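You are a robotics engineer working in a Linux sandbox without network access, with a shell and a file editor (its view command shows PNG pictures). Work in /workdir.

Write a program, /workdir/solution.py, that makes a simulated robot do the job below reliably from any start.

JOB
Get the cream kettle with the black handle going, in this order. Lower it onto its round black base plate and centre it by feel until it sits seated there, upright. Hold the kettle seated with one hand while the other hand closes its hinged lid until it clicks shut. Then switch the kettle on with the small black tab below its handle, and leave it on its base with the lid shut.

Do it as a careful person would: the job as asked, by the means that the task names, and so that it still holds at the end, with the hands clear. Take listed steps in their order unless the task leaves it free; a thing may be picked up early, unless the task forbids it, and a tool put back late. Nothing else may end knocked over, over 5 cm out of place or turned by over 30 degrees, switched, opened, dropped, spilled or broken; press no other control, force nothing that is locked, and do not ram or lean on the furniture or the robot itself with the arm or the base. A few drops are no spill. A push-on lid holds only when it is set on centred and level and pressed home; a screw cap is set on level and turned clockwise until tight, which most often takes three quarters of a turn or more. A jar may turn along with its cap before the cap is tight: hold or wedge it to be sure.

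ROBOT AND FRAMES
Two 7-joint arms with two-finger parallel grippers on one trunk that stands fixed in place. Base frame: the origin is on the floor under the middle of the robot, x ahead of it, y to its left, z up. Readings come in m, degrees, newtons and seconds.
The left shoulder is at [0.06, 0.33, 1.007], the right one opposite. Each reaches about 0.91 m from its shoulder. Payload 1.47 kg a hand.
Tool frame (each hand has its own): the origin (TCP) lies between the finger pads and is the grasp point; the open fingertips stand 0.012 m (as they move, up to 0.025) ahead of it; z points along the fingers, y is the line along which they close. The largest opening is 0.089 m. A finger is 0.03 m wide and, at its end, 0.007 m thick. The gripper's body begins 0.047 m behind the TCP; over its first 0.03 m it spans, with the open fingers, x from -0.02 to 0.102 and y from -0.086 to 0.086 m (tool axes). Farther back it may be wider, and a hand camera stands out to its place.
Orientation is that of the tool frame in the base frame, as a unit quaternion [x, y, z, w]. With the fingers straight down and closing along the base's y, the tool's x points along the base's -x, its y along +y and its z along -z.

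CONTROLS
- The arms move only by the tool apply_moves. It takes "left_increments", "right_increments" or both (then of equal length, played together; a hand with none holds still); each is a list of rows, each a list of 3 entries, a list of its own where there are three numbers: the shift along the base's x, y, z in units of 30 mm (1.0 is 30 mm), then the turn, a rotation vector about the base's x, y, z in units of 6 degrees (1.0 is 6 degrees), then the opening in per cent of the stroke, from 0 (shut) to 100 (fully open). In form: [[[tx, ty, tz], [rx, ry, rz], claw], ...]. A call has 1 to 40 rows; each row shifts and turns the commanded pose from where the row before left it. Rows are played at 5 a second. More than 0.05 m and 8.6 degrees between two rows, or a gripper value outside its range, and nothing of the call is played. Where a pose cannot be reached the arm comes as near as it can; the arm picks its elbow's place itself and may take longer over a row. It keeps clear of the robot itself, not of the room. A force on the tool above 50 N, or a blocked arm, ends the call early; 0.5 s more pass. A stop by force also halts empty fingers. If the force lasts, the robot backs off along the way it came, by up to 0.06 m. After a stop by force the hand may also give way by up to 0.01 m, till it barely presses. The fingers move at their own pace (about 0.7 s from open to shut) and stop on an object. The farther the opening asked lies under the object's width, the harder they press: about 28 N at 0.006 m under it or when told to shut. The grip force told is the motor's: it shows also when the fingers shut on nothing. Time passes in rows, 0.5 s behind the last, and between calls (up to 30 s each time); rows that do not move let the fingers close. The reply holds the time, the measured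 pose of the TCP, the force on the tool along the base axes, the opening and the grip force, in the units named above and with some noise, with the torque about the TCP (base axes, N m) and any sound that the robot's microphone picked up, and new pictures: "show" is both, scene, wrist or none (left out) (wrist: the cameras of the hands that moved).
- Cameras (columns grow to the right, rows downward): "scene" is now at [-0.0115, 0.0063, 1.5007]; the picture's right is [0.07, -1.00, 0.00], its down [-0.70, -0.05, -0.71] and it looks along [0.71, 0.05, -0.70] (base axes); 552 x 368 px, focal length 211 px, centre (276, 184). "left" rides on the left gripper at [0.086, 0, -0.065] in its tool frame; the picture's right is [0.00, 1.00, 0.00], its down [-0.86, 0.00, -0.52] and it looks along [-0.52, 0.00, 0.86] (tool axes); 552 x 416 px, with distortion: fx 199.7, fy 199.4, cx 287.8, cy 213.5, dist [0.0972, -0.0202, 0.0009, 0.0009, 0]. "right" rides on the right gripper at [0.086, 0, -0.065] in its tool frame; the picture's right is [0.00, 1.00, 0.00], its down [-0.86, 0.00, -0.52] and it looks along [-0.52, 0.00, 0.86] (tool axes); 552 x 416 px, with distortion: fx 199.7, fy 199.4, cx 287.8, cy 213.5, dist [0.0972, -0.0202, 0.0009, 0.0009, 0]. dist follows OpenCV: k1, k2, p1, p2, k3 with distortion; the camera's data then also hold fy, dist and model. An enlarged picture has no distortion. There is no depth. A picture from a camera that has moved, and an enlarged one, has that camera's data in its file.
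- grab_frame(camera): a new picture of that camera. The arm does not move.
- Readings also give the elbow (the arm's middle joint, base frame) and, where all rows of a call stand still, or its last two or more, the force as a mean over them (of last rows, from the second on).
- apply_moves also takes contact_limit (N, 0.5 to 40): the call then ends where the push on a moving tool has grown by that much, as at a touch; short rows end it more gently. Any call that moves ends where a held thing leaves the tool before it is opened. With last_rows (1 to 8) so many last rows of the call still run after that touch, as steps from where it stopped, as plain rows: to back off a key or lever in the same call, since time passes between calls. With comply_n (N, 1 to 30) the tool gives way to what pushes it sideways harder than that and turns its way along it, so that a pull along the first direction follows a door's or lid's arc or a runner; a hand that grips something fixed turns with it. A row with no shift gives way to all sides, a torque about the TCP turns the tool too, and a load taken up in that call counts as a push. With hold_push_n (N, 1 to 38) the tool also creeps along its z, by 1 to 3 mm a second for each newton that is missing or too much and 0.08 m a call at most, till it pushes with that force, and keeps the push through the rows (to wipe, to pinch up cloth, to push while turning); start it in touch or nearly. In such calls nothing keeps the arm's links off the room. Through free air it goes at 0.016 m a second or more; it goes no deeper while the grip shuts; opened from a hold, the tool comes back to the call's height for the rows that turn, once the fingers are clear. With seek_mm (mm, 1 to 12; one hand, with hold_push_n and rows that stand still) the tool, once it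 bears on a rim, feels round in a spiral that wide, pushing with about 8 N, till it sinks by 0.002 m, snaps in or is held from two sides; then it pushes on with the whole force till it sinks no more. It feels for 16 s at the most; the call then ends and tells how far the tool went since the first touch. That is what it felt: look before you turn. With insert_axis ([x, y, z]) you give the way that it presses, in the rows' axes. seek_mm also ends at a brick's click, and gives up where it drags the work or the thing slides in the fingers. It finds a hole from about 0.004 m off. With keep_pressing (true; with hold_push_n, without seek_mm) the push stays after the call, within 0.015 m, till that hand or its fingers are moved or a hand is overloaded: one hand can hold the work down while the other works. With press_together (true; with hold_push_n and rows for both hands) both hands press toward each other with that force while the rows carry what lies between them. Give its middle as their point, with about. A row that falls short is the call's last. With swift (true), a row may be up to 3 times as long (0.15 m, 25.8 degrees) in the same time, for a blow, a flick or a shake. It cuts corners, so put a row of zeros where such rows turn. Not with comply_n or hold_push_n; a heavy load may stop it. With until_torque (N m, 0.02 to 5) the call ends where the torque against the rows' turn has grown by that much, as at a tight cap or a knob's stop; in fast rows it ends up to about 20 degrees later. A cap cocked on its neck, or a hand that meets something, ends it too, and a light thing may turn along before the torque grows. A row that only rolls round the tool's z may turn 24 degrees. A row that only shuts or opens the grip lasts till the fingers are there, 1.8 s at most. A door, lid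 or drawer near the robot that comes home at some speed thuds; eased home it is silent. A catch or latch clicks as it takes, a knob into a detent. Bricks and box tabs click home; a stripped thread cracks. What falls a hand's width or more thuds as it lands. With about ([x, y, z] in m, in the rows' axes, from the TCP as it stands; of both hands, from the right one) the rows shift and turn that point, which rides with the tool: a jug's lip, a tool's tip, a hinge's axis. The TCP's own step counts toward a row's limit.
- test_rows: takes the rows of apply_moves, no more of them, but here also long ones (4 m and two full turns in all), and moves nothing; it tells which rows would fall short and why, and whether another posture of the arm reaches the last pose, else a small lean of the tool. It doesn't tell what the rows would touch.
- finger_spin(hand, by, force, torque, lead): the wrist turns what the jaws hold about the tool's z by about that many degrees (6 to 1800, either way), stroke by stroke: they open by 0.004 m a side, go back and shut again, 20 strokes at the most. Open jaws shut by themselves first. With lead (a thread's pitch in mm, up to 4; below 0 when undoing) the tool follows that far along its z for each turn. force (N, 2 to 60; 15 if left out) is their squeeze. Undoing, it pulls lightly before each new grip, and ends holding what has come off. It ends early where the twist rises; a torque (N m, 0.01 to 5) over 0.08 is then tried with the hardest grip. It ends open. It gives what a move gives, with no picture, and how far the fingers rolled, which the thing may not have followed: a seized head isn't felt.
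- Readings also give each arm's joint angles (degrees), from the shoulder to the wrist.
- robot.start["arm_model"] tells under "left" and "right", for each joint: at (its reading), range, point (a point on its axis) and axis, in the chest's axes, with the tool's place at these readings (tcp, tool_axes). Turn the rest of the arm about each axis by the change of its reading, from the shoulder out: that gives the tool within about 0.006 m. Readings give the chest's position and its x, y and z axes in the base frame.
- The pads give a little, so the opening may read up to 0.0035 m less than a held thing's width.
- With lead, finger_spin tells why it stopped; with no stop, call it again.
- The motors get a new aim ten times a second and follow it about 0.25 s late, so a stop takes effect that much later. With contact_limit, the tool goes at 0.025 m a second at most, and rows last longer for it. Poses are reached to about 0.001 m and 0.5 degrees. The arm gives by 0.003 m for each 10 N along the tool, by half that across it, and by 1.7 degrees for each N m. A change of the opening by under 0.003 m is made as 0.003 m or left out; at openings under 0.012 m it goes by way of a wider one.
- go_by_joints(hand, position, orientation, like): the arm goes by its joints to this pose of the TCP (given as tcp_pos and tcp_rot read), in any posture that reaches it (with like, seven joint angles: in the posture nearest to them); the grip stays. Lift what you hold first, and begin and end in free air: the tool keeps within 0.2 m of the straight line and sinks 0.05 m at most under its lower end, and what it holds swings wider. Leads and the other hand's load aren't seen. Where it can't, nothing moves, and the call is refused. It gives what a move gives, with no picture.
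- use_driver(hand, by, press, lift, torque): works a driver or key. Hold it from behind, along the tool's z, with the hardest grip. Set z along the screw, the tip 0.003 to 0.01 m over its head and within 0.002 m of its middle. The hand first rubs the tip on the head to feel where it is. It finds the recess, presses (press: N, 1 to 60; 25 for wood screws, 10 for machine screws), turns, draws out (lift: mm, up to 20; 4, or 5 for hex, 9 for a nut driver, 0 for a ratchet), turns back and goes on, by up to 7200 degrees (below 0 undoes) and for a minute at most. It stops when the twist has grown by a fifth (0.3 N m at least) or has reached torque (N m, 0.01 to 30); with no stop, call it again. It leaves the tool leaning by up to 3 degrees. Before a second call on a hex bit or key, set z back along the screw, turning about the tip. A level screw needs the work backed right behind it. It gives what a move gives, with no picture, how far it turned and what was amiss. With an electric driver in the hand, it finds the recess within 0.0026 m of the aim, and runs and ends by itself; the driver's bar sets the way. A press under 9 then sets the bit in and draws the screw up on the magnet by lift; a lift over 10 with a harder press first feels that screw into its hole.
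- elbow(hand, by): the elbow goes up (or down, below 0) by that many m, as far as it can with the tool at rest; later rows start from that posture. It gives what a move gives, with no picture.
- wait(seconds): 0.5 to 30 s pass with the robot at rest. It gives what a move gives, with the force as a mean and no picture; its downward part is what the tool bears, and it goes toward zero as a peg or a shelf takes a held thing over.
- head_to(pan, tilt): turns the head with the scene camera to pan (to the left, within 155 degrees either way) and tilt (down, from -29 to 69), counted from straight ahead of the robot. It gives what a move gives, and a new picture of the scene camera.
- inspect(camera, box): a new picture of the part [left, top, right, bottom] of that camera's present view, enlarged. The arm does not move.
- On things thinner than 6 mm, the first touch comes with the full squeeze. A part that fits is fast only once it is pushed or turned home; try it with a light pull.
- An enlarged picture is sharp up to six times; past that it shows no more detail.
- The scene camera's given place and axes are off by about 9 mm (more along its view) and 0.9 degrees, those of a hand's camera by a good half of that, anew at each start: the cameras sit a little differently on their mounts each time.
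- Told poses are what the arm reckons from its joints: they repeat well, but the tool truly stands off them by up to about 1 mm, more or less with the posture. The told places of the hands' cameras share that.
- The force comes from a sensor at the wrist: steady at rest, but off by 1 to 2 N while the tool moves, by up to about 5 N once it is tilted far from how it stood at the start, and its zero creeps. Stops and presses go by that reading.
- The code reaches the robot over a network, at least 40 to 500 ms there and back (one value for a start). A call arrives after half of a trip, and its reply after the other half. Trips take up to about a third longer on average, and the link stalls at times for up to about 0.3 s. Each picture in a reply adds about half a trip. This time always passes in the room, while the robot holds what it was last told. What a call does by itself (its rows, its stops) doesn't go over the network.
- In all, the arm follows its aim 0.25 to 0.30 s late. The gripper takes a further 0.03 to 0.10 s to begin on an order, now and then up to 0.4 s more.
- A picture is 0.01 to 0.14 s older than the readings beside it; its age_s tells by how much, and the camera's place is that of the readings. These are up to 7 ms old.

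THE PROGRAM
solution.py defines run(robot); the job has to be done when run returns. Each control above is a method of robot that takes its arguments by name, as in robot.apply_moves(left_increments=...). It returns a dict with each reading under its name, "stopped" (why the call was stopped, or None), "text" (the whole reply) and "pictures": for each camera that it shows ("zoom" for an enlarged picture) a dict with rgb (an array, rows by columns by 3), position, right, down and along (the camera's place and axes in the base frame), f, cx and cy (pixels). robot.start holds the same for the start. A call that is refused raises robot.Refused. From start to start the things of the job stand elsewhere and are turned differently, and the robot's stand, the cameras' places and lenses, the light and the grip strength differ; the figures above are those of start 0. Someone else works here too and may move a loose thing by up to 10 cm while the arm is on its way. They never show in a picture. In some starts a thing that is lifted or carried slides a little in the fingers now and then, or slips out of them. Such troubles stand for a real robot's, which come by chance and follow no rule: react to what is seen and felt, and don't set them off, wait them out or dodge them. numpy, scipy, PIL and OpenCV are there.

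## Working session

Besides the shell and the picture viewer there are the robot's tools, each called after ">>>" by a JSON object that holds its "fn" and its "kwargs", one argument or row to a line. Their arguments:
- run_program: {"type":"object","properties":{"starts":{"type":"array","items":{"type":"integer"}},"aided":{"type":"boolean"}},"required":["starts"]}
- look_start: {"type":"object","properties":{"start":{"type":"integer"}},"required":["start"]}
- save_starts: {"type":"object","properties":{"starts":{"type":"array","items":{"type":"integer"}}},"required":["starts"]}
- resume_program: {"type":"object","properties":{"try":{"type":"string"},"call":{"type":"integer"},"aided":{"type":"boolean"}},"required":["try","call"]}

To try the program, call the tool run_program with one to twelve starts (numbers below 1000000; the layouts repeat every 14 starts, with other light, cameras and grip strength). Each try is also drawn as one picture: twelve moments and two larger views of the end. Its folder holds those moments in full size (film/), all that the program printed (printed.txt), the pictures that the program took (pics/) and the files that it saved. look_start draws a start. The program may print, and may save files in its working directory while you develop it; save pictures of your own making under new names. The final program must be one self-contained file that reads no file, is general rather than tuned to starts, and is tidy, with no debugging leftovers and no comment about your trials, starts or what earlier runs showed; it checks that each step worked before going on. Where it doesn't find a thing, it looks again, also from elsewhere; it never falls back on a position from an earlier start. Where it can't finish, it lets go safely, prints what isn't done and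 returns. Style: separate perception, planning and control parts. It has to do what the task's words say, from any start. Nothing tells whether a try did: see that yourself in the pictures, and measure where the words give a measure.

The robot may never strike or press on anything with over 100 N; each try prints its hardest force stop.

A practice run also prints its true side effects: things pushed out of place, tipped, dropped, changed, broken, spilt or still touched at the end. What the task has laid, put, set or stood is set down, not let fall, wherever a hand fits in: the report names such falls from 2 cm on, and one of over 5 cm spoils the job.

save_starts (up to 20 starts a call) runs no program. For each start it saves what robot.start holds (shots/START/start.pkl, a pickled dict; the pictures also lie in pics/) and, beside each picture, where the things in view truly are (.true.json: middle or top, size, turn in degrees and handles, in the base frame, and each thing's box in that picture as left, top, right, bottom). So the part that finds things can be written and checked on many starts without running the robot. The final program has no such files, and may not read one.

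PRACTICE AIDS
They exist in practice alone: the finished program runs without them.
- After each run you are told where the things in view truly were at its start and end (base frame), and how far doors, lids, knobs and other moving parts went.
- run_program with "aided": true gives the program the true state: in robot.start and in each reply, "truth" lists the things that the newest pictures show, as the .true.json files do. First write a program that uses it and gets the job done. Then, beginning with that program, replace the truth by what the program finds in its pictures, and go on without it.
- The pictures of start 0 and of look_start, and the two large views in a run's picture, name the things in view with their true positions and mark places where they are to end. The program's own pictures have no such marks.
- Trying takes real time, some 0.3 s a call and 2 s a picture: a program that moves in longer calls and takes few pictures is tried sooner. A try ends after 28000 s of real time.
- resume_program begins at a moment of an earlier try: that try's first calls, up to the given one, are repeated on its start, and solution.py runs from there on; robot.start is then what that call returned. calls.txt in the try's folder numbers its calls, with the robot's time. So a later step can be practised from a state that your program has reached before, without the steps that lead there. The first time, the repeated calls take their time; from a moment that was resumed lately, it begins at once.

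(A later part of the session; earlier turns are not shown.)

```bash
cd /workdir/dev; cat p4_plan.py
```

```text
# ======================================================================================
# Planning: what a hand can do at the kettle
# ======================================================================================

HOOK_POINT, HOOK_DEPTH, HOOK_OPENING, HOOK_ROLL = np.array([0.092, 0.0, 0.111]), 0.016, 0.036, 5.0
BAR_POINT, BAR_OPENING = np.array([0.1243, 0.0, 0.11]), 0.05
TAB_POINT = 0.113 * heading(TAB_BEARING) + 0.026 * UP
CARRY_HEIGHT = 0.039
KETTLE_SPHERES = np.array([(0.0, 0.0, 0.04, 0.08), (0.0, 0.0, 0.11, 0.074), (-0.012, 0.0, 0.18, 0.07),
                           (0.05, 0.0, 0.26, 0.06), (*TAB_POINT, 0.018)])


@dataclass(frozen=True)
class Stroke:
    """Places, in a thing's frame, that the tool passes at one orientation; the first is in free air."""
    places: np.ndarray
    frame: np.ndarray
    opening: float

    def on(self, thing):
        return thing.point(self.places), thing.frame @ self.frame

    def poses(self, thing):
        places, frame = self.on(thing)
        return [(place, frame) for place in places]

    def room(self, kettle, steps=slice(None), touched=()):
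        """The hand's least distance from a kettle at the origin; the fingers may meet touched parts."""
        hand = hand_spheres(self.opening)
        centres = self.places[steps, None] + hand[:, :3] @ self.frame.T
        gaps = kettle.distance(centres)
        gaps[:, -FINGER_SPHERES:] = kettle.distance(centres[:, -FINGER_SPHERES:], touched)
        return (gaps - hand[:, 3]).min()


def pressing_corner(frame):
    """From the TCP to the lowest edge of the shut fingertips."""
    return frame @ [-0.014 * np.clip(3.0 * frame[2, 0], -1.0, 1.0), 0.0, 0.024]


def hook_strokes():
    """Level fingers, one above the other, go sideways into the handle's loop."""
    for side in (1.0, -1.0):
        frame = np.column_stack([heading(0.0), np.cross(side * SIDEWAYS, heading(0.0)), side * SIDEWAYS])
        places = HOOK_POINT + np.outer([-0.065, -0.03, HOOK_DEPTH], side * SIDEWAYS)
        yield Stroke(places, frame, FULL_OPENING)


def hold_strokes():
    """The fingers take the handle's upright bar between them."""
    for yaw in range(105, 256, 15):
        for pitch in (0.0, 12.0, 28.0, 45.0):
            frame = tool_frame(yaw, pitch)
            stroke = Stroke(BAR_POINT - np.outer([0.07, 0.04, 0.005], frame[:, 2]), frame, BAR_OPENING)
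            if stroke.room(Kettle(np.zeros(3)), touched=("handle", "body")) > 0.006:
                yield stroke


def lid_strokes():
    """Shut fingers come behind the open lid's knob and follow it down."""
    angles = (LID_OPEN, 70.0, 55.0, 40.0, 25.0, 12.0)
    knob = [lid_point(angle, KNOB_ALONG, KNOB_ABOVE + 0.003) for angle in angles]
    behind = lid_point(LID_OPEN, KNOB_ALONG, KNOB_ABOVE + 0.025)
    for yaw in range(60, 301, 20):
        for pitch, roll in ((20.0, 0.0), (40.0, 0.0), (60.0, 0.0), (85.0, 0.0), (60.0, 180.0), (85.0, 180.0)):
            frame = tool_frame(yaw, pitch, roll)
            tips = np.array([behind + 0.04 * UP - 0.04 * frame[:, 2], behind, *knob])
            stroke = Stroke(tips - pressing_corner(frame), frame, 0.0)
            lids = [Kettle(np.zeros(3), lid=angle) for angle in angles]
            if (stroke.room(lids[0], slice(0, 2)) > 0.003
                    and all(stroke.room(lid, slice(i + 2, i + 3), ("lid",)) > 0.008 for i, lid in enumerate(lids))):
                yield stroke


def switch_strokes():
    """Shut fingers come down on the tab."""
    for aside in range(-100, 101, 20):
        for pitch, roll in ((30.0, 0.0), (50.0, 0.0), (70.0, 0.0), (88.0, 0.0), (70.0, 180.0), (88.0, 180.0)):
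            frame = tool_frame(TAB_BEARING + 180.0 + aside, pitch, roll)
            start = 0.04 * UP - 0.04 * frame[:, 2] + 0.02 * heading(TAB_BEARING)
            tips = TAB_POINT + np.array([start, 0.014 * UP, -0.008 * UP])
            stroke = Stroke(tips - pressing_corner(frame), frame, 0.0)
            if stroke.room(Kettle(np.zeros(3), lid=0.0), touched=("tab",)) > 0.007:
                yield stroke


def watch_strokes():
    """Poses from which a hand's camera looks at what stands at the origin."""
    for yaw, roll in product(range(0, 360, 20), (0.0, 180.0)):
        for pitch, distance in ((15.0, 0.24), (30.0, 0.25), (45.0, 0.29), (30.0, 0.35), (45.0, 0.4), (62.0, 0.42)):
            frame = tool_frame(yaw, pitch, roll)
            yield Stroke((0.06 * UP - distance * frame[:, 2])[None], frame, FULL_OPENING)


# ======================================================================================
# Planning: postures, routes and the order of the job
# ======================================================================================

PARK = np.array([0.0, -35.0, 0.0, 75.0, 0.0, 110.0, -135.0])
MAST = Balls(np.array([(-0.07, 0.0, z) for z in np.arange(0.9, 1.6, 0.08)]), np.full(9, 0.1))
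AMPLE = 0.025


@dataclass(frozen=True)
class Option:
    """One arm's way to make a stroke, and the room that it leaves to spare."""
    hand: str
    stroke: Stroke
    postures: np.ndarray
    margin: float


@dataclass(frozen=True)
class Carry:
    """A way to hook the kettle, carry it through these poses and set it down at the goal."""
    hook: Option
    poses: list
    postures: np.ndarray
    goal: Kettle
    margin: float


@dataclass(frozen=True)
class Stand:
    """A way for the kettle to stand, the hooks that reach it there and the room to work on it."""
    kettle: Kettle
    hooks: dict
    margin: float = AMPLE


def toll(margin):
    """What little room costs a plan, counted in carries."""
    return 4.0 * (1.0 - min(margin, AMPLE) / AMPLE) ** 3 if margin > 0 else np.inf


def cheapest_chain(costs, ending_costs):
    """The nodes of the cheapest way from node 0 to any ending; empty where there is none."""
    totals, before = dijkstra(np.where(np.isfinite(costs), costs, 0.0), indices=0, return_predecessors=True)
    chain = [np.argmin(totals + ending_costs)]
    if not np.isfinite((totals + ending_costs)[chain[0]]):
        return []
    while chain[0] != 0:
        chain.insert(0, before[chain[0]])
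    return chain


def varied(options, count):
    """The first so many options whose postures differ clearly."""
    kept = []
    for option in options:
        if len(kept) < count and all(np.abs(option.postures[0] - k.postures[0]).max() > 18.0 for k in kept):
            kept.append(option)
    return kept


def standing(place, yaw, like):
    return replace(like, place=np.array(place), frame=turn(UP * yaw))


class Planner:

    def __init__(self, arms, room):
        self.arms, self.room = arms, room
        self.random = np.random.default_rng(0)
        self.hooks, self.holds = list(hook_strokes()), list(hold_strokes())
        self.lids, self.switches, self.watches = list(lid_strokes()), list(switch_strokes()), list(watch_strokes())
        self.known_base, self.known_seats, self.known_stages = None, [], []

    def parked(self, hand):
        return self.arms[hand].balls(PARK, FULL_OPENING)

    def free_space(self, centres, radii):
        """The least room to spare between spheres (..., sphere, 3) and the counter or what is on it."""
        return np.minimum((self.room.distance(centres) - radii).min(-1) - 0.004,
                          2.0 * ((centres[..., 2] - radii).min(-1) - self.room.height - 0.009))

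    def margins(self, hand, postures, opening, things=(), touched=None):
        """The room to spare in each posture; the hand itself may be close to the touched thing."""
        arm, links, count = self.arms[hand], ARM_SPHERES[:, 0], len(ARM_SPHERES)
        shape, postures = postures.shape[:-1], postures.reshape(-1, 7)
        centres, radii = arm.spheres(postures, opening)
        near, far = np.flatnonzero(links <= 2), np.r_[np.flatnonzero(links >= 6), count:len(radii)]
        own = np.linalg.norm(centres[:, near, None] - centres[:, None, far], axis=3)
        spare = [(own - radii[near, None] - radii[far]).min((1, 2)), 0.002 * (arm.leeway(postures) - 3.0),
                 self.free_space(centres[:, 2:], radii[2:])]
        for thing in (MAST, *things):
            gap = 0.015 if isinstance(thing, Balls) else 0.0
            spare.append((thing.distance(centres[:, 2:]) - radii[2:]).min(1) - gap)
        if touched is not None:
            spare.append((touched.distance(centres[:, 2:count]) - radii[2:count]).min(1) - 0.005)
        return np.min(spare, axis=0).reshape(shape)

    def options(self, hand, strokes, thing, things=(), seeds=14, touching=True):
        """The ways in which an arm can make any of the strokes at a thing, the best first."""
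        arm, opening, usable = self.arms[hand], strokes[0].opening, []
        spheres = hand_spheres(opening)
        for stroke in strokes:
            places, frame = stroke.on(thing)
            if (np.linalg.norm(places - 0.247 * frame[:, 2] - arm.shoulder, axis=1).max() < 0.71
                    and self.free_space(places[:, None] + spheres[:, :3] @ frame.T, spheres[:, 3]).min() > 0):
                usable += [stroke] * seeds
        if not usable:
            return []
        places, frames = map(np.array, zip(*(stroke.on(thing) for stroke in usable)))
        postures = arm.guesses(places[:, 0] - 0.247 * frames[:, :, 2], self.random)
        postures, miss = arm.solve(postures, places[:, 0], frames, 22)
        solved = np.flatnonzero((miss < 1e-3) & (arm.leeway(postures) > 3.0))
        if not len(solved):
            return []
        frames = np.repeat(frames[solved, None], places.shape[1], 1)
        tracks, miss = arm.follow(postures[solved], places[solved], frames)
        margins = self.margins(hand, tracks, opening, things, thing if touching else None).min(1)
        order = np.argsort(2e-5 * np.abs(tracks[:, 0] - PARK).sum(1) - np.minimum(margins, AMPLE))
        return [Option(hand, usable[solved[i]], tracks[i], min(margins[i], AMPLE))
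                for i in order if miss[i] < 1e-3 and margins[i] > 0]

    def best_option(self, strokes, thing, things, **how):
        found = [option for hand in HANDS for option in self.options(hand, strokes, thing, things, **how)[:1]]
        return max(found, key=lambda option: option.margin, default=None)

    def hold_and_shut(self, kettle, base, seeds=10):
        """The best pair of a hold on the handle and a stroke on the lid: margin, hold, lid."""
        best = (0.0, None, None)
        for holder in HANDS:
            holds = self.options(holder, self.holds, kettle, [base], seeds)
            lids = self.options(OTHER[holder], self.lids, kettle, [], seeds)[:120] if holds else []
            if not lids:
                continue
            centres, radii = self.arms[OTHER[holder]].spheres(np.vstack([o.postures[::2] for o in lids]), 0.0)
            for hold in varied(holds, 30):
                gaps = self.arms[holder].balls(hold.postures[-1], BAR_OPENING).distance(centres) - radii
                margins = np.minimum(gaps.reshape(len(lids), -1).min(1) - 0.015, [o.margin for o in lids])
                margin = min(hold.margin, margins.max())
                if margin > best[0] + 0.001:
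                    best = (margin, hold, lids[margins.argmax()])
        return best

    def ending(self, kettle, base):
        """The room to spare for shutting the lid and switching on, with the kettle standing so."""
        switch = self.best_option(self.switches, replace(kettle, lid=0.0), [base], seeds=10)
        return min(switch.margin, self.hold_and_shut(kettle, base)[0]) if switch else 0.0

    def hook_options(self, kettle, base):
        """For each hand and side of the handle, some of the postures in which it can hook."""
        found = {(hand, side): varied(self.options(hand, [stroke], kettle, [base], 60), 10)
                 for hand in HANDS for side, stroke in enumerate(self.hooks)}
        return {key: options for key, options in found.items() if options}

    def seats(self, kettle, base):
        """The ways in which the kettle may stand on its base so that the job can be finished."""
        for yaw in range(0, 360, 8):
            seated = standing(base.place + UP * BASE_FLOOR, yaw, kettle)
            hooks = self.hook_options(seated, base)
            margin = self.ending(seated, base) if hooks else 0.0
            if margin > 0:
                yield Stand(seated, hooks, margin)

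    def stages(self, kettle, base):
        """Ways for the kettle to stand on free parts of the counter, to be taken anew."""
        places = level_grid((0.3, 0.8), (-0.6, 0.6), 0.03, self.room.height).reshape(-1, 3)
        places = places[(self.room.bare_around(places) > 0.09) & (base.distance(places) > 0.1)]
        rating = np.minimum(self.room.distance(places + 0.1 * UP), 0.3) - 0.3 * cdist(places, [kettle.place])[:, 0]
        chosen = []
        for place in places[np.argsort(-rating)]:
            if len(chosen) < 6 and all(np.linalg.norm(place - other) > 0.08 for other in chosen):
                chosen.append(place)
        for place in chosen:
            for yaw in range(0, 360, 20):
                stage = standing(place, yaw, kettle)
                if hooks := self.hook_options(stage, base):
                    yield Stand(stage, hooks)

    def load_room(self, paths, frames):
        """The kettle's room to spare on each path; the tightness of its two ends is not counted."""
        centres = paths[:, :, None] + KETTLE_SPHERES[:, :3] @ frames.swapaxes(2, 3)
        spare = (self.room.distance(centres) - KETTLE_SPHERES[:, 3]).min(2)
        spare = np.minimum(spare, 0.4 * (self.room.from_edge(paths) - 0.02))
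        relief = [AMPLE - spare[:, [end]] - 0.25 * np.linalg.norm(paths - paths[:, [end]], axis=2) for end in (0, -1)]
        return (spare + np.maximum(0.0, np.maximum(*relief))).min(1)

    def carry(self, hooks, start, goal, base, turning, detours=24):
        """The best way to bring the kettle to the goal with one of these hooks, turning it so far."""
        hand, stroke = hooks[0].hand, hooks[0].stroke
        share = np.r_[0.5, self.random.uniform(0.0, 1.0, detours)][:, None]
        ends = np.array([[*start.place[:2], 0.0], [*goal.place[:2], 1.0]])
        vias = ends[0] + share * (ends[1] - ends[0])
        vias[1:] += self.random.normal(0.0, 1.0, (detours, 3)) * [0.06, 0.06, 0.3]
        paths = np.concatenate([np.linspace(ends[0], vias, 9), np.linspace(vias, ends[1], 9)[1:]]).swapaxes(0, 1)
        yaws = start.yaw + turning * np.clip(paths[..., 2], 0.0, 1.0)
        frames = turn(yaws.reshape(-1, 1) * UP).reshape(*yaws.shape, 3, 3)
        paths[..., 2] = self.room.height + CARRY_HEIGHT
        # The kettle's pose and the tool's place in its frame, on the way and as the hand leaves it.
        leaving = len(stroke.places)
        origins = np.concatenate([paths, np.tile(goal.place, (len(paths), leaving, 1))], 1)
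        axes = np.concatenate([frames, np.tile(goal.frame, (len(paths), leaving, 1, 1))], 1)
        held = np.vstack([np.tile(stroke.places[-1], (paths.shape[1], 1)), stroke.places[::-1]])
        places = origins + np.einsum("psij,sj->psi", axes, held)
        which, path = np.divmod(np.arange(len(hooks) * len(paths)), len(paths))
        tracks, miss = self.arms[hand].follow(np.array([o.postures[-1] for o in hooks])[which],
                                              places[path], axes[path] @ stroke.frame)
        load = replace(start, place=origins[path].reshape(-1, 1, 3), frame=axes[path].reshape(-1, 3, 3))
        margins = np.min([self.margins(hand, tracks, FULL_OPENING, [base, self.parked(OTHER[hand])], load).min(1),
                          self.load_room(paths, frames)[path], np.array([o.margin for o in hooks])[which],
                          0.001 * (55.0 - np.abs(np.diff(tracks, axis=1)).max((1, 2))),
                          np.where(miss < 1e-3, AMPLE, -1.0)], axis=0)
        lengths = np.linalg.norm(np.diff(paths, axis=1), axis=2).sum(1)
        best = np.argmax(margins - 0.01 * lengths[path])
        poses = [standing(place, yaw, start) for place, yaw in zip(paths[path[best]], yaws[path[best]])]
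        return Carry(hooks[which[best]], poses, tracks[best], goal, margins[best])

    def carries(self, stands, base, goals, trials):
        """The best series of carries from the first stand to one of the last so many, and its cost.

        Each carry is taken to have room until it is needed; only then is it worked out."""
        costs, ways = np.full((len(stands), len(stands)), np.inf), {}
        for a, b in product(range(len(stands) - goals), range(1, len(stands))):
            short, ways[a, b] = wrap(stands[b].kettle.yaw - stands[a].kettle.yaw), []
            for key in sorted(set(stands[a].hooks) & set(stands[b].hooks)) if a != b else ():
                taking, leaving = stands[a].hooks[key], stands[b].hooks[key]
                change = cdist([o.postures[-1] for o in taking], [o.postures[-1] for o in leaving], "chebyshev").min()
                for turning in (short, short - math.copysign(360.0, short)):
                    effort = 1.0 + 0.002 * abs(turning) + (change / 200.0) ** 2
                    if abs(turning) < 240.0:
                        ways[a, b].append([effort + toll(min(taking[0].margin, leaving[0].margin)), effort, key, turning, None])
            costs[a, b] = min((way[0] for way in ways[a, b]), default=np.inf)
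        endings = np.r_[np.full(len(stands) - goals, np.inf), [toll(stand.margin) for stand in stands[-goals:]]]
        for _ in range(trials):
            chain = cheapest_chain(costs, endings)
            legs = [(a, b, min(ways[a, b], key=lambda way: way[0])) for a, b in zip(chain, chain[1:])]
            if not legs:
                break
            if all(way[-1] for *_, way in legs):
                return [way[-1] for *_, way in legs], sum(way[0] for *_, way in legs) + endings[chain[-1]]
            a, b, way = next(leg for leg in legs if not leg[2][-1])
            _, effort, key, turning, _ = way
            carry = self.carry(stands[a].hooks[key], stands[a].kettle, stands[b].kettle, base, turning)
            way[0], way[-1] = effort + toll(carry.margin), carry
            costs[a, b] = min(way[0] for way in ways[a, b])
        return [], np.inf

    def next_carry(self, kettle, base):
        """Straight onto the base where there is room for that; else to a place for a new grip."""
        if self.known_base is None or np.linalg.norm(self.known_base.place - base.place) > 0.01:
            self.known_base, self.known_seats, self.known_stages = base, list(self.seats(kettle, base)), []
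        start, seats = Stand(kettle, self.hook_options(kettle, base)), self.known_seats
        if not seats:
            raise Trouble("the arms have no room to work at the base")
        plans = [self.carries([start, *seats], base, len(seats), 60)]
        if plans[0][1] > 2.8:
            self.known_stages = self.known_stages or list(self.stages(kettle, base))
            plans.append(self.carries([start, *self.known_stages, *seats], base, len(seats), 400))
        carries = min(plans, key=lambda plan: plan[1])[0]
        if not carries:
            raise Trouble("the arms have no room to bring the kettle to its base")
        return carries[0]

    def lookouts(self, hand, kettle, base, things):
        """Postures in which a hand's camera sees much of the base's edge and the kettle's foot."""
        def sight(option):
            places, frame = option.stroke.on(Thing(base.place))
            eye, rating = places[0] + frame @ HAND_CAMERA, option.margin
            for thing, other in ((base, kettle), (kettle, base)):
                points = thing.edges(eye)[0]
                points = points[points[:, 2] < thing.place[2] + 0.03]
                hidden = [blocker.hides(points, eye) for blocker in (other, self.room, *things)]
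                rating *= np.sum(~np.any(hidden, axis=0))
            return rating / np.linalg.norm(eye - base.place)

        firsts = {}
        for option in self.options(hand, self.watches, Thing(base.place), [kettle, base, *things], 6, False):
            firsts.setdefault(id(option.stroke), option)
        return [option.postures[0] for option in varied(sorted(firsts.values(), key=sight, reverse=True), 3)]

    def route(self, hand, start, goal, opening, things):
        """Postures from start to goal, between which the arm can go straight by its joints."""
        arm, ends = self.arms[hand], np.array([start, goal], float)
        at_ends = self.margins(hand, ends, opening, things)
        places, frames = arm.forward(ends)[:2]
        weights = np.array([1.0, 1.0, 0.7, 0.7, 0.4, 0.4, 0.25])

        def passable(a, b, demand):
            way = np.linspace(a, b, 3 + int(np.linalg.norm((b - a) * weights) / 1.5))
            from_ends = cdist(way * weights, ends * weights)
            needed = np.minimum(demand, (at_ends - 0.003 + 0.03 * demand * from_ends).min(1))
            return np.all(self.margins(hand, way, opening, things) > needed)

        for demand in (0.02, 0.02, 0.012, 0.012, 0.005, 0.005):
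            shifts = (self.random.normal(0.0, 0.05, (60, 2, 3)) + 0.15 * UP - 0.05 * frames[:, :, 2]) * self.random.uniform(0.2, 1.5, (60, 2, 1))
            raised = arm.solve(np.tile(ends, (60, 1)), (places + shifts).reshape(-1, 3), np.tile(frames, (60, 1, 1)), 6)[0]
            mixed = self.random.dirichlet([0.7] * 3, 200) @ np.vstack([ends, PARK])
            nodes = np.vstack([PARK, raised, mixed + self.random.normal(0.0, 22.0, mixed.shape)])
            nodes = np.vstack([ends, nodes[self.margins(hand, nodes, opening, things) > demand + 0.004]])
            lengths, passed = cdist(nodes * weights, nodes * weights), set()
            lengths = lengths + lengths ** 2 / 500.0 + 5.0
            for _ in range(500):
                chain = cheapest_chain(lengths, np.where(np.arange(len(nodes)) == 1, 0.0, np.inf))
                if not chain:
                    break
                for a, b in zip(chain, chain[1:]):
                    if (a, b) not in passed and not passable(nodes[a], nodes[b], demand):
                        lengths[a, b] = lengths[b, a] = np.inf
                        break
                    passed.add((a, b))
                else:
                    return nodes[chain]
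        raise Trouble(f"the {hand} arm has no free way")
```

```bash
cd /workdir/dev; cat p5_body.py p7_debug.py
```

```text
# ======================================================================================
# Control: the robot's motions and senses
# ======================================================================================

class Body:
    """The robot's controls, with the poses and openings last asked of its hands."""

    def __init__(self, robot):
        self.robot, self.reading, self.sounds = robot, robot.start, []
        self.arms = {hand: Arm(robot.start, hand) for hand in HANDS}
        self.aim = {hand: self.pose(hand) for hand in HANDS}
        self.asked_opening = {hand: self.opening(hand) for hand in HANDS}
        self.mounts = {camera: np.zeros(6) for camera in (*HANDS, "scene")}
        self.first_balls = [self.balls(hand) for hand in HANDS]

    def pose(self, hand):
        frame = Rotation.from_quat(self.reading[f"{hand}_tcp_rot"]).as_matrix()
        return np.array(self.reading[f"{hand}_tcp_pos"]), frame

    def posture(self, hand):
        return np.array(self.reading[f"{hand}_joint angles"])

    def opening(self, hand):
        return self.reading[f"{hand}_opening"]

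    def force(self, hand):
        return np.array(self.reading.get(f"{hand}_mean force", self.reading[f"{hand}_ft_force"]))

    def balls(self, hand):
        return self.arms[hand].balls(self.posture(hand), self.opening(hand))

    def note(self, reply):
        """Keeps a reply's readings and sounds; returns why the motion was stopped, if it was."""
        self.reading = reply
        if "heard" in reply:
            self.sounds.append(str(reply["heard"]))
        return reply["stopped"]

    def rest(self, seconds=0.5):
        self.note(self.robot.wait(seconds=seconds))

    def glide(self, hand, poses, pace=0.02, opening=None, rest=0, limit=None):
        """Takes the tool through poses (place, frame) at pace metres a row, then rests some rows."""
        if opening is not None:
            self.asked_opening[hand] = opening
        claw = float(np.clip(100.0 * self.asked_opening[hand] / FULL_OPENING, 0.0, 100.0))
        rows, way = [], [self.aim[hand]]
        for next_place, next_frame in poses:
            place, frame = way[-1]
            shift, twist = next_place - place, turn_between(frame, next_frame)
            count = math.ceil(max(np.linalg.norm(shift), 0.004 * np.linalg.norm(twist), 1e-6) / pace)
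            rows += [[(shift / count / 0.03).tolist(), (twist / count / 6.0).tolist(), claw]] * count
            way += [(place + share * shift, turn(share * twist) @ frame) for share in np.linspace(0, 1, 5 * count)]
        rows += [[[0.0] * 3, [0.0] * 3, claw]] * rest
        self.aim[hand] = way[-1]
        guard = {} if limit is None else {"contact_limit": limit}
        for first in range(0, len(rows), 40):
            stopped = self.note(self.robot.apply_moves(**{f"{hand}_increments": rows[first:first + 40]}, **guard))
            if stopped:
                # After a touch the robot's aim stays on the way; after other stops it is where the tool is.
                here = self.pose(hand)
                self.aim[hand] = min(way, key=lambda pose: pose_gap(pose, here)) if "line" in stopped else here
                raise Trouble(f"the {hand} hand was {stopped.split(';')[0]}")

    def settle(self, hand):
        """Takes the pose of a hand that bears no load as the one asked of it."""
        self.aim[hand] = self.pose(hand)

    def shift(self, hand, by, **how):
        place, frame = self.aim[hand]
        self.glide(hand, [(place + by, frame)], **how)

    def grip(self, hand, opening):
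        self.glide(hand, [], opening=opening, rest=3)

    def hop(self, hand, posture, splits=3):
        """Goes straight by the joints to a posture, in halves where it is far or the robot refuses."""
        here = self.posture(hand)
        places = self.arms[hand].forward(np.linspace(here, posture, 3))[0]
        change, bulge = np.abs(posture - here), np.linalg.norm(places[1] - (places[0] + places[2]) / 2)
        if change[:4].max() <= 50.0 and change.max() <= 120.0 and bulge < 0.045:
            place, frame = self.arms[hand].pose(posture)
            try:
                stopped = self.note(self.robot.go_by_joints(
                    hand=hand, position=place.tolist(), like=posture.tolist(),
                    orientation=Rotation.from_matrix(frame).as_quat().tolist()))
            except self.robot.Refused as refusal:
                if not splits:
                    raise Trouble(f"the {hand} arm refused a way: {refusal}") from refusal
                splits -= 1
            else:
                self.aim[hand] = self.pose(hand) if stopped else (place, frame)
                if stopped:
                    raise Trouble(f"the {hand} arm was stopped: {stopped}")
                if np.abs(posture - self.posture(hand)).max() > 35.0:
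                    raise Trouble(f"the {hand} arm took another posture")
                return
        self.hop(hand, (here + posture) / 2, splits)
        self.hop(hand, posture, splits)

    def press(self, hand, lowest, most, since):
        """Pushes down in small steps till it has touched and something has clicked since that sound.

        It goes no lower and no harder than told. Returns whether it touched and heard a click."""
        self.rest()
        free, touched = self.force(hand), False
        for _ in range(70):
            self.shift(hand, -0.002 * UP, rest=2)
            push = (self.force(hand) - free)[2]
            clicked = any("click" in sound for sound in self.sounds[since:])
            touched = touched or push > 1.2
            if (touched and clicked) or push > most or self.pose(hand)[0][2] < lowest:
                break
        return touched, clicked

    def view_of(self, camera, picture):
        return View(camera, picture, self.mounts, [self.balls(hand) for hand in HANDS])

    def picture(self, camera):
        return self.view_of(camera, self.robot.grab_frame(camera=camera)["pictures"][camera])

    def face(self, point):
        """Turns the head toward a point; returns its picture."""
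        tilt = math.degrees(math.atan2(1.5 - point[2], math.hypot(*point[:2])))
        reply = self.robot.head_to(pan=bearing(point), tilt=min(tilt, 60.0))
        self.note(reply)
        return self.view_of("scene", reply["pictures"]["scene"])

    def close_up(self, view, point, radius):
        """An enlarged picture of a point's surroundings, where that shows more than the view itself."""
        pixel, inside = view.project(point)
        half = view.focal[0] * radius / np.linalg.norm(point - view.placed()[0])
        if not inside or half > 130:
            return view
        box = np.r_[np.maximum(pixel - half, 0), np.minimum(pixel + half, view.size)].astype(int)
        return self.view_of(view.camera, self.robot.inspect(camera=view.camera, box=box.tolist())["pictures"]["zoom"])


# ---- practice logging (not part of the program) ----
import time as _time, traceback as _tb, pickle as _pk
np.set_printoptions(precision=1, suppress=True, linewidth=200)
_T = {}
_out = open('log.txt', 'w')
_print = print
def print(*a):
    _print(*a, file=_out, flush=True)
    if str(a[0]).startswith(('Setback', 'Not done', 'The kettle is', 'Traceback')): _print(*a)
_LOG = []
class _Tap:
    def __init__(s, r): s.r = r; s.start = r.start; s.Refused = r.Refused; s.n = 0; s.t = 0; s.see(r.start)
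    def see(s, rep):
        for t in rep.get('truth') or []: _T[t['name']] = t
        if 'heard' in rep: print(f'   [{s.n}] heard', rep['heard'])
        if rep.get('stopped'): print(f'   [{s.n}] STOP', rep['stopped'])
        s.t = rep.get('t', s.t)
    def __getattr__(s, k):
        def f(**kw):
            s.n += 1
            try: rep = getattr(s.r, k)(**kw)
            except s.r.Refused as e:
                print(f'   [{s.n}] REFUSED', k, str(e)[:200]); raise
            s.see(rep); return rep
        return f
_tap = None
def _say(*a): print(f'[{_tap.n} t{_tap.t:.0f}]', *a)
def _true():
    if 'kettle' not in _T: return None
    k = _T['kettle']; b = _T['kettle base']
    ax = np.array(k['centre']) - 0.0315 * heading(k['yaw']) - 0.098 * UP
    bb = np.array(b.get('top', b.get('centre'))); bb[2] = 0.86
    return ax, k['yaw'], k.get('tilt'), bb
def _state(sc):
    k, b = sc.kettle, sc.base
    if k is None or b is None: return ''
    s = f'K {1000*k.place} yaw {k.yaw:.1f} tilt {k.tilt:.1f} B {1000*b.place}'
    t = _true()
    if t: s += f' | errK {1000*(k.place-t[0])} {wrap(k.yaw-t[1]):.1f} tilt {t[2]} errB {1000*(b.place-t[3])} true off {1000*(t[0]-t[3])} lid {_T.get("kettle lid",{}).get("now")} sw {_T.get("kettle switch",{}).get("now")}'
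    return s
def _wrap(cls, name, after):
    f = getattr(cls, name)
    def g(self, *a, **kw):
        t0 = _time.process_time()
        try: r = f(self, *a, **kw)
        except Trouble as e:
            _say(name, 'TROUBLE', e); raise
        _say(name, after(self, r, *a), f'({_time.process_time()-t0:.0f}s)' if _time.process_time()-t0 > 3 else ''); return r
    setattr(cls, name, g)
for _n in ('survey', 'see_kettle', 'see_base', 'see_both'): _wrap(Scout, _n, lambda s, r, *a: f'{r if r is not None else ""} ' + _state(s))
_wrap(Scout, 'go', lambda s, r, h, q: f'{h} {q.round()} off {np.abs(s.body.posture(h)-q).max():.0f}')
for _n in ('enter', 'lift', 'carry', 'set_down', 'withdraw'):
    _wrap(Hook, _n, lambda s, r, *a: f'F {s.body.force(s.hand)-s.empty} T {s.body.reading[s.hand+"_wrist_torque"]} q {s.body.posture(s.hand).round()} gap {1000*pose_gap(s.body.pose(s.hand), s.body.aim[s.hand]):.1f}')
_wrap(Planner, 'next_carry', lambda s, c, *a: f'{c.hook.hand} m {1000*c.margin:.0f} -> {1000*c.goal.place} {c.goal.yaw:.0f}')
_wrap(Body, 'press', lambda s, r, h, *a: f'{r} {h} {1000*s.pose(h)[0]} F {s.force(h)}')
_wrap(Job, 'check_hold', lambda s, r, h: f'{s.body.opening(h)} F {s.body.force(h)}')
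_support = support
def support(thing, views, others=()):
    r = _support(thing, views, others); _LOG.append(f'{type(thing).__name__[0]}{r[0]}/{r[1]:.2f}'); return r
_state0 = _state
def _state(sc):
    s = _state0(sc) + ' sup ' + ' '.join(_LOG[-4:]); _LOG.clear(); return s
_glide = Body.glide
def _g(self, hand, poses, **kw):
    _glide(self, hand, poses, **kw)
    if kw.get('rest') == 2: print('        ', hand[0], 1000*self.pose(hand)[0], 'aim', round(1000*self.aim[hand][0][2],1), 'F', self.force(hand))
Body.glide = _g
_pics = Scout.pictures
_SHOTS = []
def _p(self, hands, point, radius):
    r = _pics(self, hands, point, radius); _SHOTS.append(dict(n=_tap.n, views=[v._src for v in r[0]+r[1]], K=(self.kettle.place, self.kettle.frame, self.kettle.lid), B=self.base.place, true=_true(), q={h: (self.body.posture(h), self.body.opening(h)) for h in HANDS}, mounts=dict(self.body.mounts))); return r
Scout.pictures = _p
_vo = Body.view_of
def _v(self, camera, picture):
    v = _vo(self, camera, picture); v._src = (camera, picture); return v
Body.view_of = _v
_hs = Planner.hold_and_shut
def _h(self, k, b, seeds=10):
    r = _hs(self, k, b, seeds)
    if seeds > 10: _say('hold_and_shut', round(1000*r[0]), r[1] and r[1].hand)
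    return r
Planner.hold_and_shut = _h
_gbj = Body.hop
def _hop(self, hand, posture, splits=3):
    here = self.posture(hand); n = _tap.n
    try: _gbj(self, hand, posture, splits)
    finally:
        if _tap.n == n + 1 and np.abs(self.posture(hand) - posture).max() > 8: _say('HOP', hand, here.round(), '->', posture.round(), 'got', self.posture(hand).round(), str(self.reading.get('text'))[:200].replace('\n', ' '))
Body.hop = _hop
_run = run
def run(robot):
    global _tap
    _tap = _Tap(robot)
    try: _run(_tap)
    except Exception: print(_tb.format_exc()[-900:])
    _say('end')
    _pk.dump(dict(shots=_SHOTS, start={k: v for k, v in robot.start.items() if k != 'pictures'}), open('shots.pkl', 'wb'))
```

```bash
cd /workdir/dev; cat p6_job.py
```

```text
# ======================================================================================
# Control: looking and going about
# ======================================================================================

# Places for a hand to look from: bearing off the counter's middle, reach, rise, pitch and wrist roll.
SURVEYS = (((-10.0, 0.33, 0.285, 75.0, -165.0), (0.0, 0.56, 0.295, 55.0, 0.0), (35.0, 0.37, 0.32, 80.0, 125.0)),
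           ((-15.0, 0.45, 0.3, 65.0, -30.0), (15.0, 0.48, 0.3, 60.0, 160.0), (25.0, 0.42, 0.32, 70.0, 30.0)))
WHOLE_AREA = ((0.25, 1.0), (-0.8, 0.8))
# How far a thing may be from where it is expected: three shifts and three turns.
STANDING = (0.006, 0.006, 0.004, 0.3, 0.3, 4.0)
HANGING = (0.006, 0.006, 0.006, 3.0, 3.0, 5.0)
SEATED = (0.006, 0.006, 0.0004, 0.15, 0.15, 4.0)
LYING = (0.005, 0.005, 0.002, 0.1, 0.1, 0.0)
LEVEL = np.array([1.0, 1.0, 0.0])


def survey_postures(arm, middle, stations):
    facing = bearing(middle - arm.shoulder)
    for aside, reach, rise, pitch, roll in stations:
        yaw = facing + OUTWARD[arm.hand] * aside
        guess = [-OUTWARD[arm.hand] * yaw, -10.0, 0.0, 70.0, 0.0, 70.0, 0.0]
        place = arm.shoulder + reach * heading(yaw) + rise * UP
        yield np.r_[arm.solve(guess, place, tool_frame(yaw, pitch), 30)[0][0, :6], roll]


class Scout:
    """Keeps track of the room, the kettle and its base, and takes the arms about among them."""

    def __init__(self, body):
        self.body, self.stations = body, cycle(SURVEYS)
        self.kettle = self.base = self.planner = None

    def survey(self):
        """Looks the counter over with all cameras, each time from other places than the last."""
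        body, stations = self.body, next(self.stations)
        early = [View(camera, picture, body.mounts, body.first_balls)
                 for camera, picture in body.robot.start["pictures"].items()]
        views = [body.face(rough_counter(early))]
        middle = rough_counter(early + views)
        for hand in HANDS:
            for posture in survey_postures(body.arms[hand], middle, stations):
                body.hop(hand, posture)
                body.rest()
                views.append(body.picture(hand))
            body.hop(hand, PARK)
        height = calibrate(early + views, body.mounts)
        kettle = find(Kettle(UP * height, lid=self.kettle.lid if self.kettle else LID_OPEN), views, *WHOLE_AREA)
        base = kettle and find(Base(UP * height), views, *WHOLE_AREA, [kettle])
        if base is None:
            raise Trouble("the kettle and its base were not both found")
        room = Room(views if self.planner else early + views, height, [kettle, base])
        self.kettle, self.base, self.planner = kettle, base, Planner(body.arms, room)

    def pictures(self, hands, point, radius):
        """Whole pictures and close-ups of a point's surroundings, from the head and these hands."""
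        whole = [self.body.face(point)] + [self.body.picture(hand) for hand in hands]
        return whole, [self.body.close_up(view, point, radius) for view in whole]

    def sight(self, thing, spread, hands, other, reach):
        """A thing's pose in new pictures; where it is no longer seen, it is searched for within reach."""
        middle, radius = (0.12 * UP, 0.19) if isinstance(thing, Kettle) else (0.01 * UP, 0.13)
        name = type(thing).__name__.lower()
        for _ in range(2):
            whole, close = self.pictures(hands, thing.point(middle), radius)
            if fitted := recognise(thing, close, spread, [other]):
                return fitted
            x, y, _ = thing.place
            thing = reach and find(thing, whole, (x - reach, x + reach), (y - reach, y + reach), [other])
            if not thing:
                break
        raise Trouble(f"the {name} is not seen")

    def see_kettle(self, hands=(), spread=STANDING, reach=0.15):
        self.kettle = self.sight(self.kettle, spread, hands, self.base, reach)

    def see_base(self):
        base = Base(self.base.place * LEVEL + self.planner.room.height * UP)
        self.base = self.sight(base, LYING, (), self.kettle, 0.15)

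    def see_both(self, hands, resting=False):
        """Looks at the kettle's foot and the base together; returns whether both were seen."""
        close = self.pictures(hands, self.base.place + 0.06 * UP, 0.17)[1]
        (kettle, base), shifted = fit([self.kettle, self.base], close, [HANGING, LYING])
        if resting and kettle.tilt < 1.5:
            kettle = standing(kettle.place * LEVEL + (base.place[2] + BASE_FLOOR) * UP, kettle.yaw, kettle)
            (kettle, base), shifted = fit([kettle, base], close, [SEATED, SEATED[:5] + (0.0,)])
        found = [support(kettle, shifted, [base]), support(base, shifted, [kettle])]
        if any(count < 12 or share < 0.5 for count, share in found):
            return False
        self.kettle, self.base = kettle, base
        return True

    def watch(self, hand, resting=False):
        """Takes a free hand to a place from which it sees the kettle's foot and the base."""
        for posture in self.planner.lookouts(hand, self.kettle, self.base, [self.body.balls(OTHER[hand])]):
            self.go(hand, posture)
            if self.see_both(HANDS, resting):
                return
        raise Trouble("the kettle and its base are not seen together")

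    def floor(self):
        """The height at which the kettle's foot would stand, where it is now."""
        over_base = self.base.distance(self.kettle.place * LEVEL + self.base.place[2] * UP) < SKIRT_RADIUS
        return self.base.place[2] + BASE_FLOOR * over_base

    def off_seat(self):
        """The shift that would bring the kettle onto the middle of its base."""
        return self.base.place + UP * BASE_FLOOR - self.kettle.place

    def go(self, hand, posture):
        """Takes an arm to a posture, clear of everything known."""
        body, way = self.body, [posture]
        if np.abs(body.posture(hand) - posture).max() < 3.0:
            return
        if self.planner:
            things = [self.kettle, self.base, body.balls(OTHER[hand])]
            way = self.planner.route(hand, body.posture(hand), posture, body.opening(hand), things)[1:]
        for step in way:
            body.hop(hand, step)

    def park(self, *hands):
        for hand in hands:
            self.go(hand, PARK)

    def approach(self, option, opening):
        """Brings a hand to the start of a stroke and lines it up with the kettle as seen from there."""
        body, hand = self.body, option.hand
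        body.grip(hand, opening)
        self.go(hand, option.postures[0])
        planned = body.aim[hand]
        for _ in range(2):
            self.see_kettle([hand])
            poses = option.stroke.poses(self.kettle.upright())
            if pose_gap(poses[0], planned) > 0.025:
                raise Trouble("the kettle has been moved")
            gap = pose_gap(poses[0], body.aim[hand])
            body.glide(hand, poses[:1])
            if gap < 0.008:
                break
        return poses


# ======================================================================================
# Control: carrying the kettle
# ======================================================================================

LEAST_WEIGHT, RESTING_LOAD = 9.0, 3.0


class Hook:
    """A hand in the handle's loop. While the kettle hangs on it, its known pose follows the hand."""

    def __init__(self, scout, option):
        self.scout, self.body, self.hand, self.stroke = scout, scout.body, option.hand, option.stroke
        self.empty, self.grasp, self.trail = self.body.force(self.hand), None, []

    def stroke_poses(self):
        return self.stroke.poses(self.scout.kettle.upright())

    def load(self):
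        return (self.empty - self.body.force(self.hand))[2]

    def note_grasp(self):
        place, frame = self.body.pose(self.hand)
        self.grasp = (self.scout.kettle.place - place) @ frame, frame.T @ self.scout.kettle.frame

    def move(self, poses, **how):
        try:
            self.body.glide(self.hand, poses, **how)
        finally:
            if self.grasp is not None:
                place, frame = self.body.pose(self.hand)
                self.scout.kettle = replace(self.scout.kettle, place=place + frame @ self.grasp[0],
                                            frame=frame @ self.grasp[1])

    def shift(self, by, **how):
        place, frame = self.body.aim[self.hand]
        self.move([(place + by, frame)], **how)

    def enter(self):
        self.body.glide(self.hand, self.stroke_poses(), pace=0.01, limit=5.0, rest=2)
        self.empty = self.body.force(self.hand)
        if pose_gap(self.body.pose(self.hand), self.body.aim[self.hand]) > 0.005:
            raise Trouble("the fingers did not get into the handle")

    def lift(self, height):
        """Spreads the fingers and lifts; the wrist rolls to make up for the kettle's sag."""
        body, hand, kettle = self.body, self.hand, self.scout.kettle
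        place, frame = self.stroke_poses()[-1]
        body.glide(hand, [(place, frame)])
        self.note_grasp()
        body.grip(hand, FULL_OPENING)
        rolled = turn(HOOK_ROLL * heading(kettle.yaw + 90.0)) @ frame
        self.move([(place + 0.008 * UP, rolled), (place + (height + 0.003) * UP, rolled)], pace=0.005, rest=3)
        self.scout.kettle = replace(kettle, place=kettle.place + height * UP)
        self.note_grasp()
        if self.load() < LEAST_WEIGHT:
            raise Trouble("the kettle did not come up")
        with suppress(Trouble):
            self.scout.see_kettle([hand], HANGING, reach=0.0)
        self.note_grasp()

    def carry(self, poses):
        """Takes the kettle through poses, keeping the wrist's roll and allowing for the arm's sag."""
        place, frame = self.body.aim[self.hand]
        kettle, way = self.scout.kettle, []
        for pose in poses:
            turned = turn(UP * wrap(pose.yaw - kettle.yaw))
            way.append((pose.place + turned @ (place - kettle.place), turned @ frame))
        for first in range(0, len(way), 2):
            self.trail.append(self.body.aim[self.hand])
            self.move(way[first:first + 2], pace=0.006, limit=6.0, rest=2)
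            self.trail += way[first:first + 2]
            if pose_gap(self.body.pose(self.hand), self.body.aim[self.hand]) > 0.014:
                raise Trouble("the arm fell short with the kettle")
            if self.load() < LEAST_WEIGHT:
                raise Trouble("the kettle no longer hangs freely")

    def unload(self):
        """Sinks in small steps till the hand bears no weight, giving way to whatever pushes it aside."""
        before = self.body.force(self.hand)
        for _ in range(40):
            if self.load() < RESTING_LOAD:
                return
            push = self.body.force(self.hand) - before
            give = 0.001 * unit(push * LEVEL) if np.linalg.norm(push[:2]) > 2.0 else 0.0
            self.shift(give - (0.0015 if push[2] > 1.5 else 0.0025) * UP, rest=2)
        raise Trouble("the kettle did not come to rest")

    def set_down(self):
        """Lowers the kettle by feel till it stands, and lets it go."""
        scout, floor = self.scout, self.scout.floor()
        self.body.rest()
        if self.load() > LEAST_WEIGHT:
            with suppress(Trouble):
                self.shift(min(0.0, floor + 0.01 - scout.kettle.place[2]) * UP, pace=0.004, limit=4.0, rest=2)
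        self.unload()
        self.body.grip(self.hand, HOOK_OPENING)
        self.grasp, self.trail = None, []
        self.unload()
        self.body.settle(self.hand)
        scout.kettle = standing(scout.kettle.place * LEVEL + floor * UP, scout.kettle.yaw, scout.kettle)

    def withdraw(self):
        """Takes the hand out; a kettle that still hangs on it first goes back to where it stood."""
        self.body.rest()
        if self.grasp is not None and self.load() > LEAST_WEIGHT:
            with suppress(Trouble):
                self.move(self.trail[::-1], pace=0.006, limit=6.0)
        if self.grasp is not None or self.load() > RESTING_LOAD:
            self.set_down()
        place, frame = self.body.aim[self.hand]
        depth = max(0.0, (place - self.stroke_poses()[0][0]) @ frame[:, 2])
        self.body.shift(self.hand, -depth * frame[:, 2], pace=0.01, limit=6.0, rest=2)
        if self.load() > RESTING_LOAD:
            raise Trouble("the kettle is caught on the fingers")


# ======================================================================================
# Control: the job
# ======================================================================================

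WELL_CENTRED, WITHIN_RIM = 0.003, 0.0065
ATTEMPTS = 8


class Job:
    """The three steps, each of which checks its own result and leaves the hands in free air."""

    def __init__(self, robot):
        self.body = Body(robot)
        self.scout = Scout(self.body)
        self.seated = self.lid_shut = self.switched_on = False
        self.hook = None

    def left_to_do(self):
        steps = {"seat the kettle on its base": self.seated, "shut the lid": self.lid_shut,
                 "switch the kettle on": self.switched_on}
        return [step for step, done in steps.items() if not done]

    def unhook(self):
        if self.hook:
            self.hook.withdraw()
            self.hook = None

    def clear_hands(self):
        self.unhook()
        self.scout.park(*HANDS)

    def take_stock(self):
        """Parks the hands and sees where the kettle and its base are now."""
        scout = self.scout
        self.clear_hands()
        if scout.planner is None:
            scout.survey()
            return
        try:
            scout.see_kettle(spread=STANDING if self.seated else HANGING)
            if np.linalg.norm(scout.off_seat()) > 0.05:
                scout.see_base()
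        except Trouble:
            scout.survey()
        if np.linalg.norm(scout.off_seat()[:2]) > 2 * WITHIN_RIM:
            self.seated = self.switched_on = False

    def seat(self):
        """Carries the kettle to its base, by way of other places where it needs a new grip."""
        scout = self.scout
        for _ in range(7):
            carry = scout.planner.next_carry(scout.kettle.upright(), scout.base)
            hand = carry.hook.hand
            scout.park(OTHER[hand])
            scout.approach(carry.hook, HOOK_OPENING)
            hook = self.hook = Hook(scout, carry.hook)
            hook.enter()
            hook.lift(scout.base.place[2] + CARRY_HEIGHT - scout.kettle.place[2])
            hook.carry(carry.poses)
            if scout.base.distance(carry.goal.place) < 0:
                self.centre(hook)
            else:
                hook.set_down()
            self.unhook()
            if self.seated:
                return
            scout.see_kettle([hand])
        raise Trouble("the kettle did not get to its base")

    def centre(self, hook):
        """Lowers the kettle onto its base; where it sits off the middle, it is lifted and set anew."""
        scout, watcher, allowance = self.scout, OTHER[hook.hand], np.zeros(3)
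        for tolerance in (WELL_CENTRED, WELL_CENTRED, 0.0045, WITHIN_RIM):
            if hook.grasp is None:
                hook.lift(0.016)
            if not (allowance.any() and scout.see_both(HANDS)):
                scout.watch(watcher)
            hook.note_grasp()
            hook.shift((scout.off_seat() + allowance) * LEVEL, pace=0.004)
            hook.set_down()
            if not scout.see_both(HANDS, resting=True):
                scout.watch(watcher, resting=True)
            miss = scout.off_seat() * LEVEL
            if np.linalg.norm(miss) < tolerance and scout.kettle.tilt < 1.5:
                self.seated = True
                return
            allowance = np.clip(allowance + 0.6 * miss, -0.004, 0.004)
        raise Trouble("the kettle does not sit in the middle of its base")

    def shut_lid(self):
        """Holds the kettle by its handle while the other hand tips the lid and presses it home."""
        scout, body = self.scout, self.body
        _, hold, lid = scout.planner.hold_and_shut(scout.kettle.upright(), scout.base, 24)
        if hold is None:
            self.seated = False
            raise Trouble("the arms have no room to shut the lid")
        scout.park(lid.hand)
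        holding = scout.approach(hold, BAR_OPENING)
        try:
            body.glide(hold.hand, holding, pace=0.01, limit=5.0)
            body.grip(hold.hand, 0.0)
            self.check_hold(hold.hand)
            self.push_lid(lid)
            self.check_hold(hold.hand)
        finally:
            body.grip(hold.hand, BAR_OPENING)
            body.glide(hold.hand, holding[:1], pace=0.01)
        scout.park(lid.hand, hold.hand)

    def check_hold(self, hand):
        if not 1.2 * HANDLE_RADIUS < self.body.opening(hand) < 3.0 * HANDLE_RADIUS:
            raise Trouble("the hand does not hold the handle")

    def push_lid(self, option):
        scout, body, hand = self.scout, self.body, option.hand
        body.grip(hand, 0.0)
        scout.go(hand, option.postures[0])
        poses, since = option.stroke.poses(scout.kettle.upright()), len(body.sounds)
        try:
            body.glide(hand, poses, pace=0.006, limit=8.0)
            scout.kettle = replace(scout.kettle, lid=0.0)
            self.lid_shut = all(body.press(hand, poses[-1][0][2] - 0.045, 43.0, since))
        finally:
            place, frame = body.aim[hand]
            body.glide(hand, [(place * LEVEL + poses[3][0][2] * UP, frame)] if place[2] < poses[3][0][2] else [], pace=0.01)
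        if not self.lid_shut:
            raise Trouble("the lid did not click")

    def switch_on(self):
        """Presses the tab down, then feels for it once more to be sure that it has stayed down."""
        scout, body = self.scout, self.body
        option = scout.planner.best_option(scout.planner.switches, scout.kettle.upright(), [scout.base], seeds=30)
        if option is None:
            self.seated = False
            raise Trouble("the arms have no room to press the switch")
        hand, poses = option.hand, scout.approach(option, 0.0)
        try:
            body.glide(hand, poses[:2], pace=0.01, limit=5.0)
            if not body.press(hand, poses[2][0][2] - 0.008, 25.0, len(body.sounds))[1]:
                raise Trouble("the switch did not click")
            level = body.pose(hand)[0][2]
            body.glide(hand, poses[1:2], pace=0.005, rest=5)
            if any(body.press(hand, level + 0.003, 3.0, len(body.sounds))):
                self.seated = False
                raise Trouble("the switch did not stay down")
            self.switched_on = True
        finally:
            body.glide(hand, poses[1::-1], pace=0.01)

    def work(self):
        self.take_stock()
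        if not self.seated:
            self.seat()
        if not self.lid_shut:
            self.shut_lid()
        if not self.switched_on:
            self.switch_on()
        self.take_stock()


def run(robot):
    job, failures = Job(robot), (Trouble, robot.Refused, ValueError)
    for _ in range(ATTEMPTS):
        try:
            job.work()
        except failures as trouble:
            print(f"Setback: {trouble}.")
        else:
            if not job.left_to_do():
                break
    for _ in range(3):
        with suppress(*failures):
            job.clear_hands()
    left = job.left_to_do()
    print(f"Not done: {', '.join(left)}." if left else "The kettle is on its base, shut and switched on.")
```

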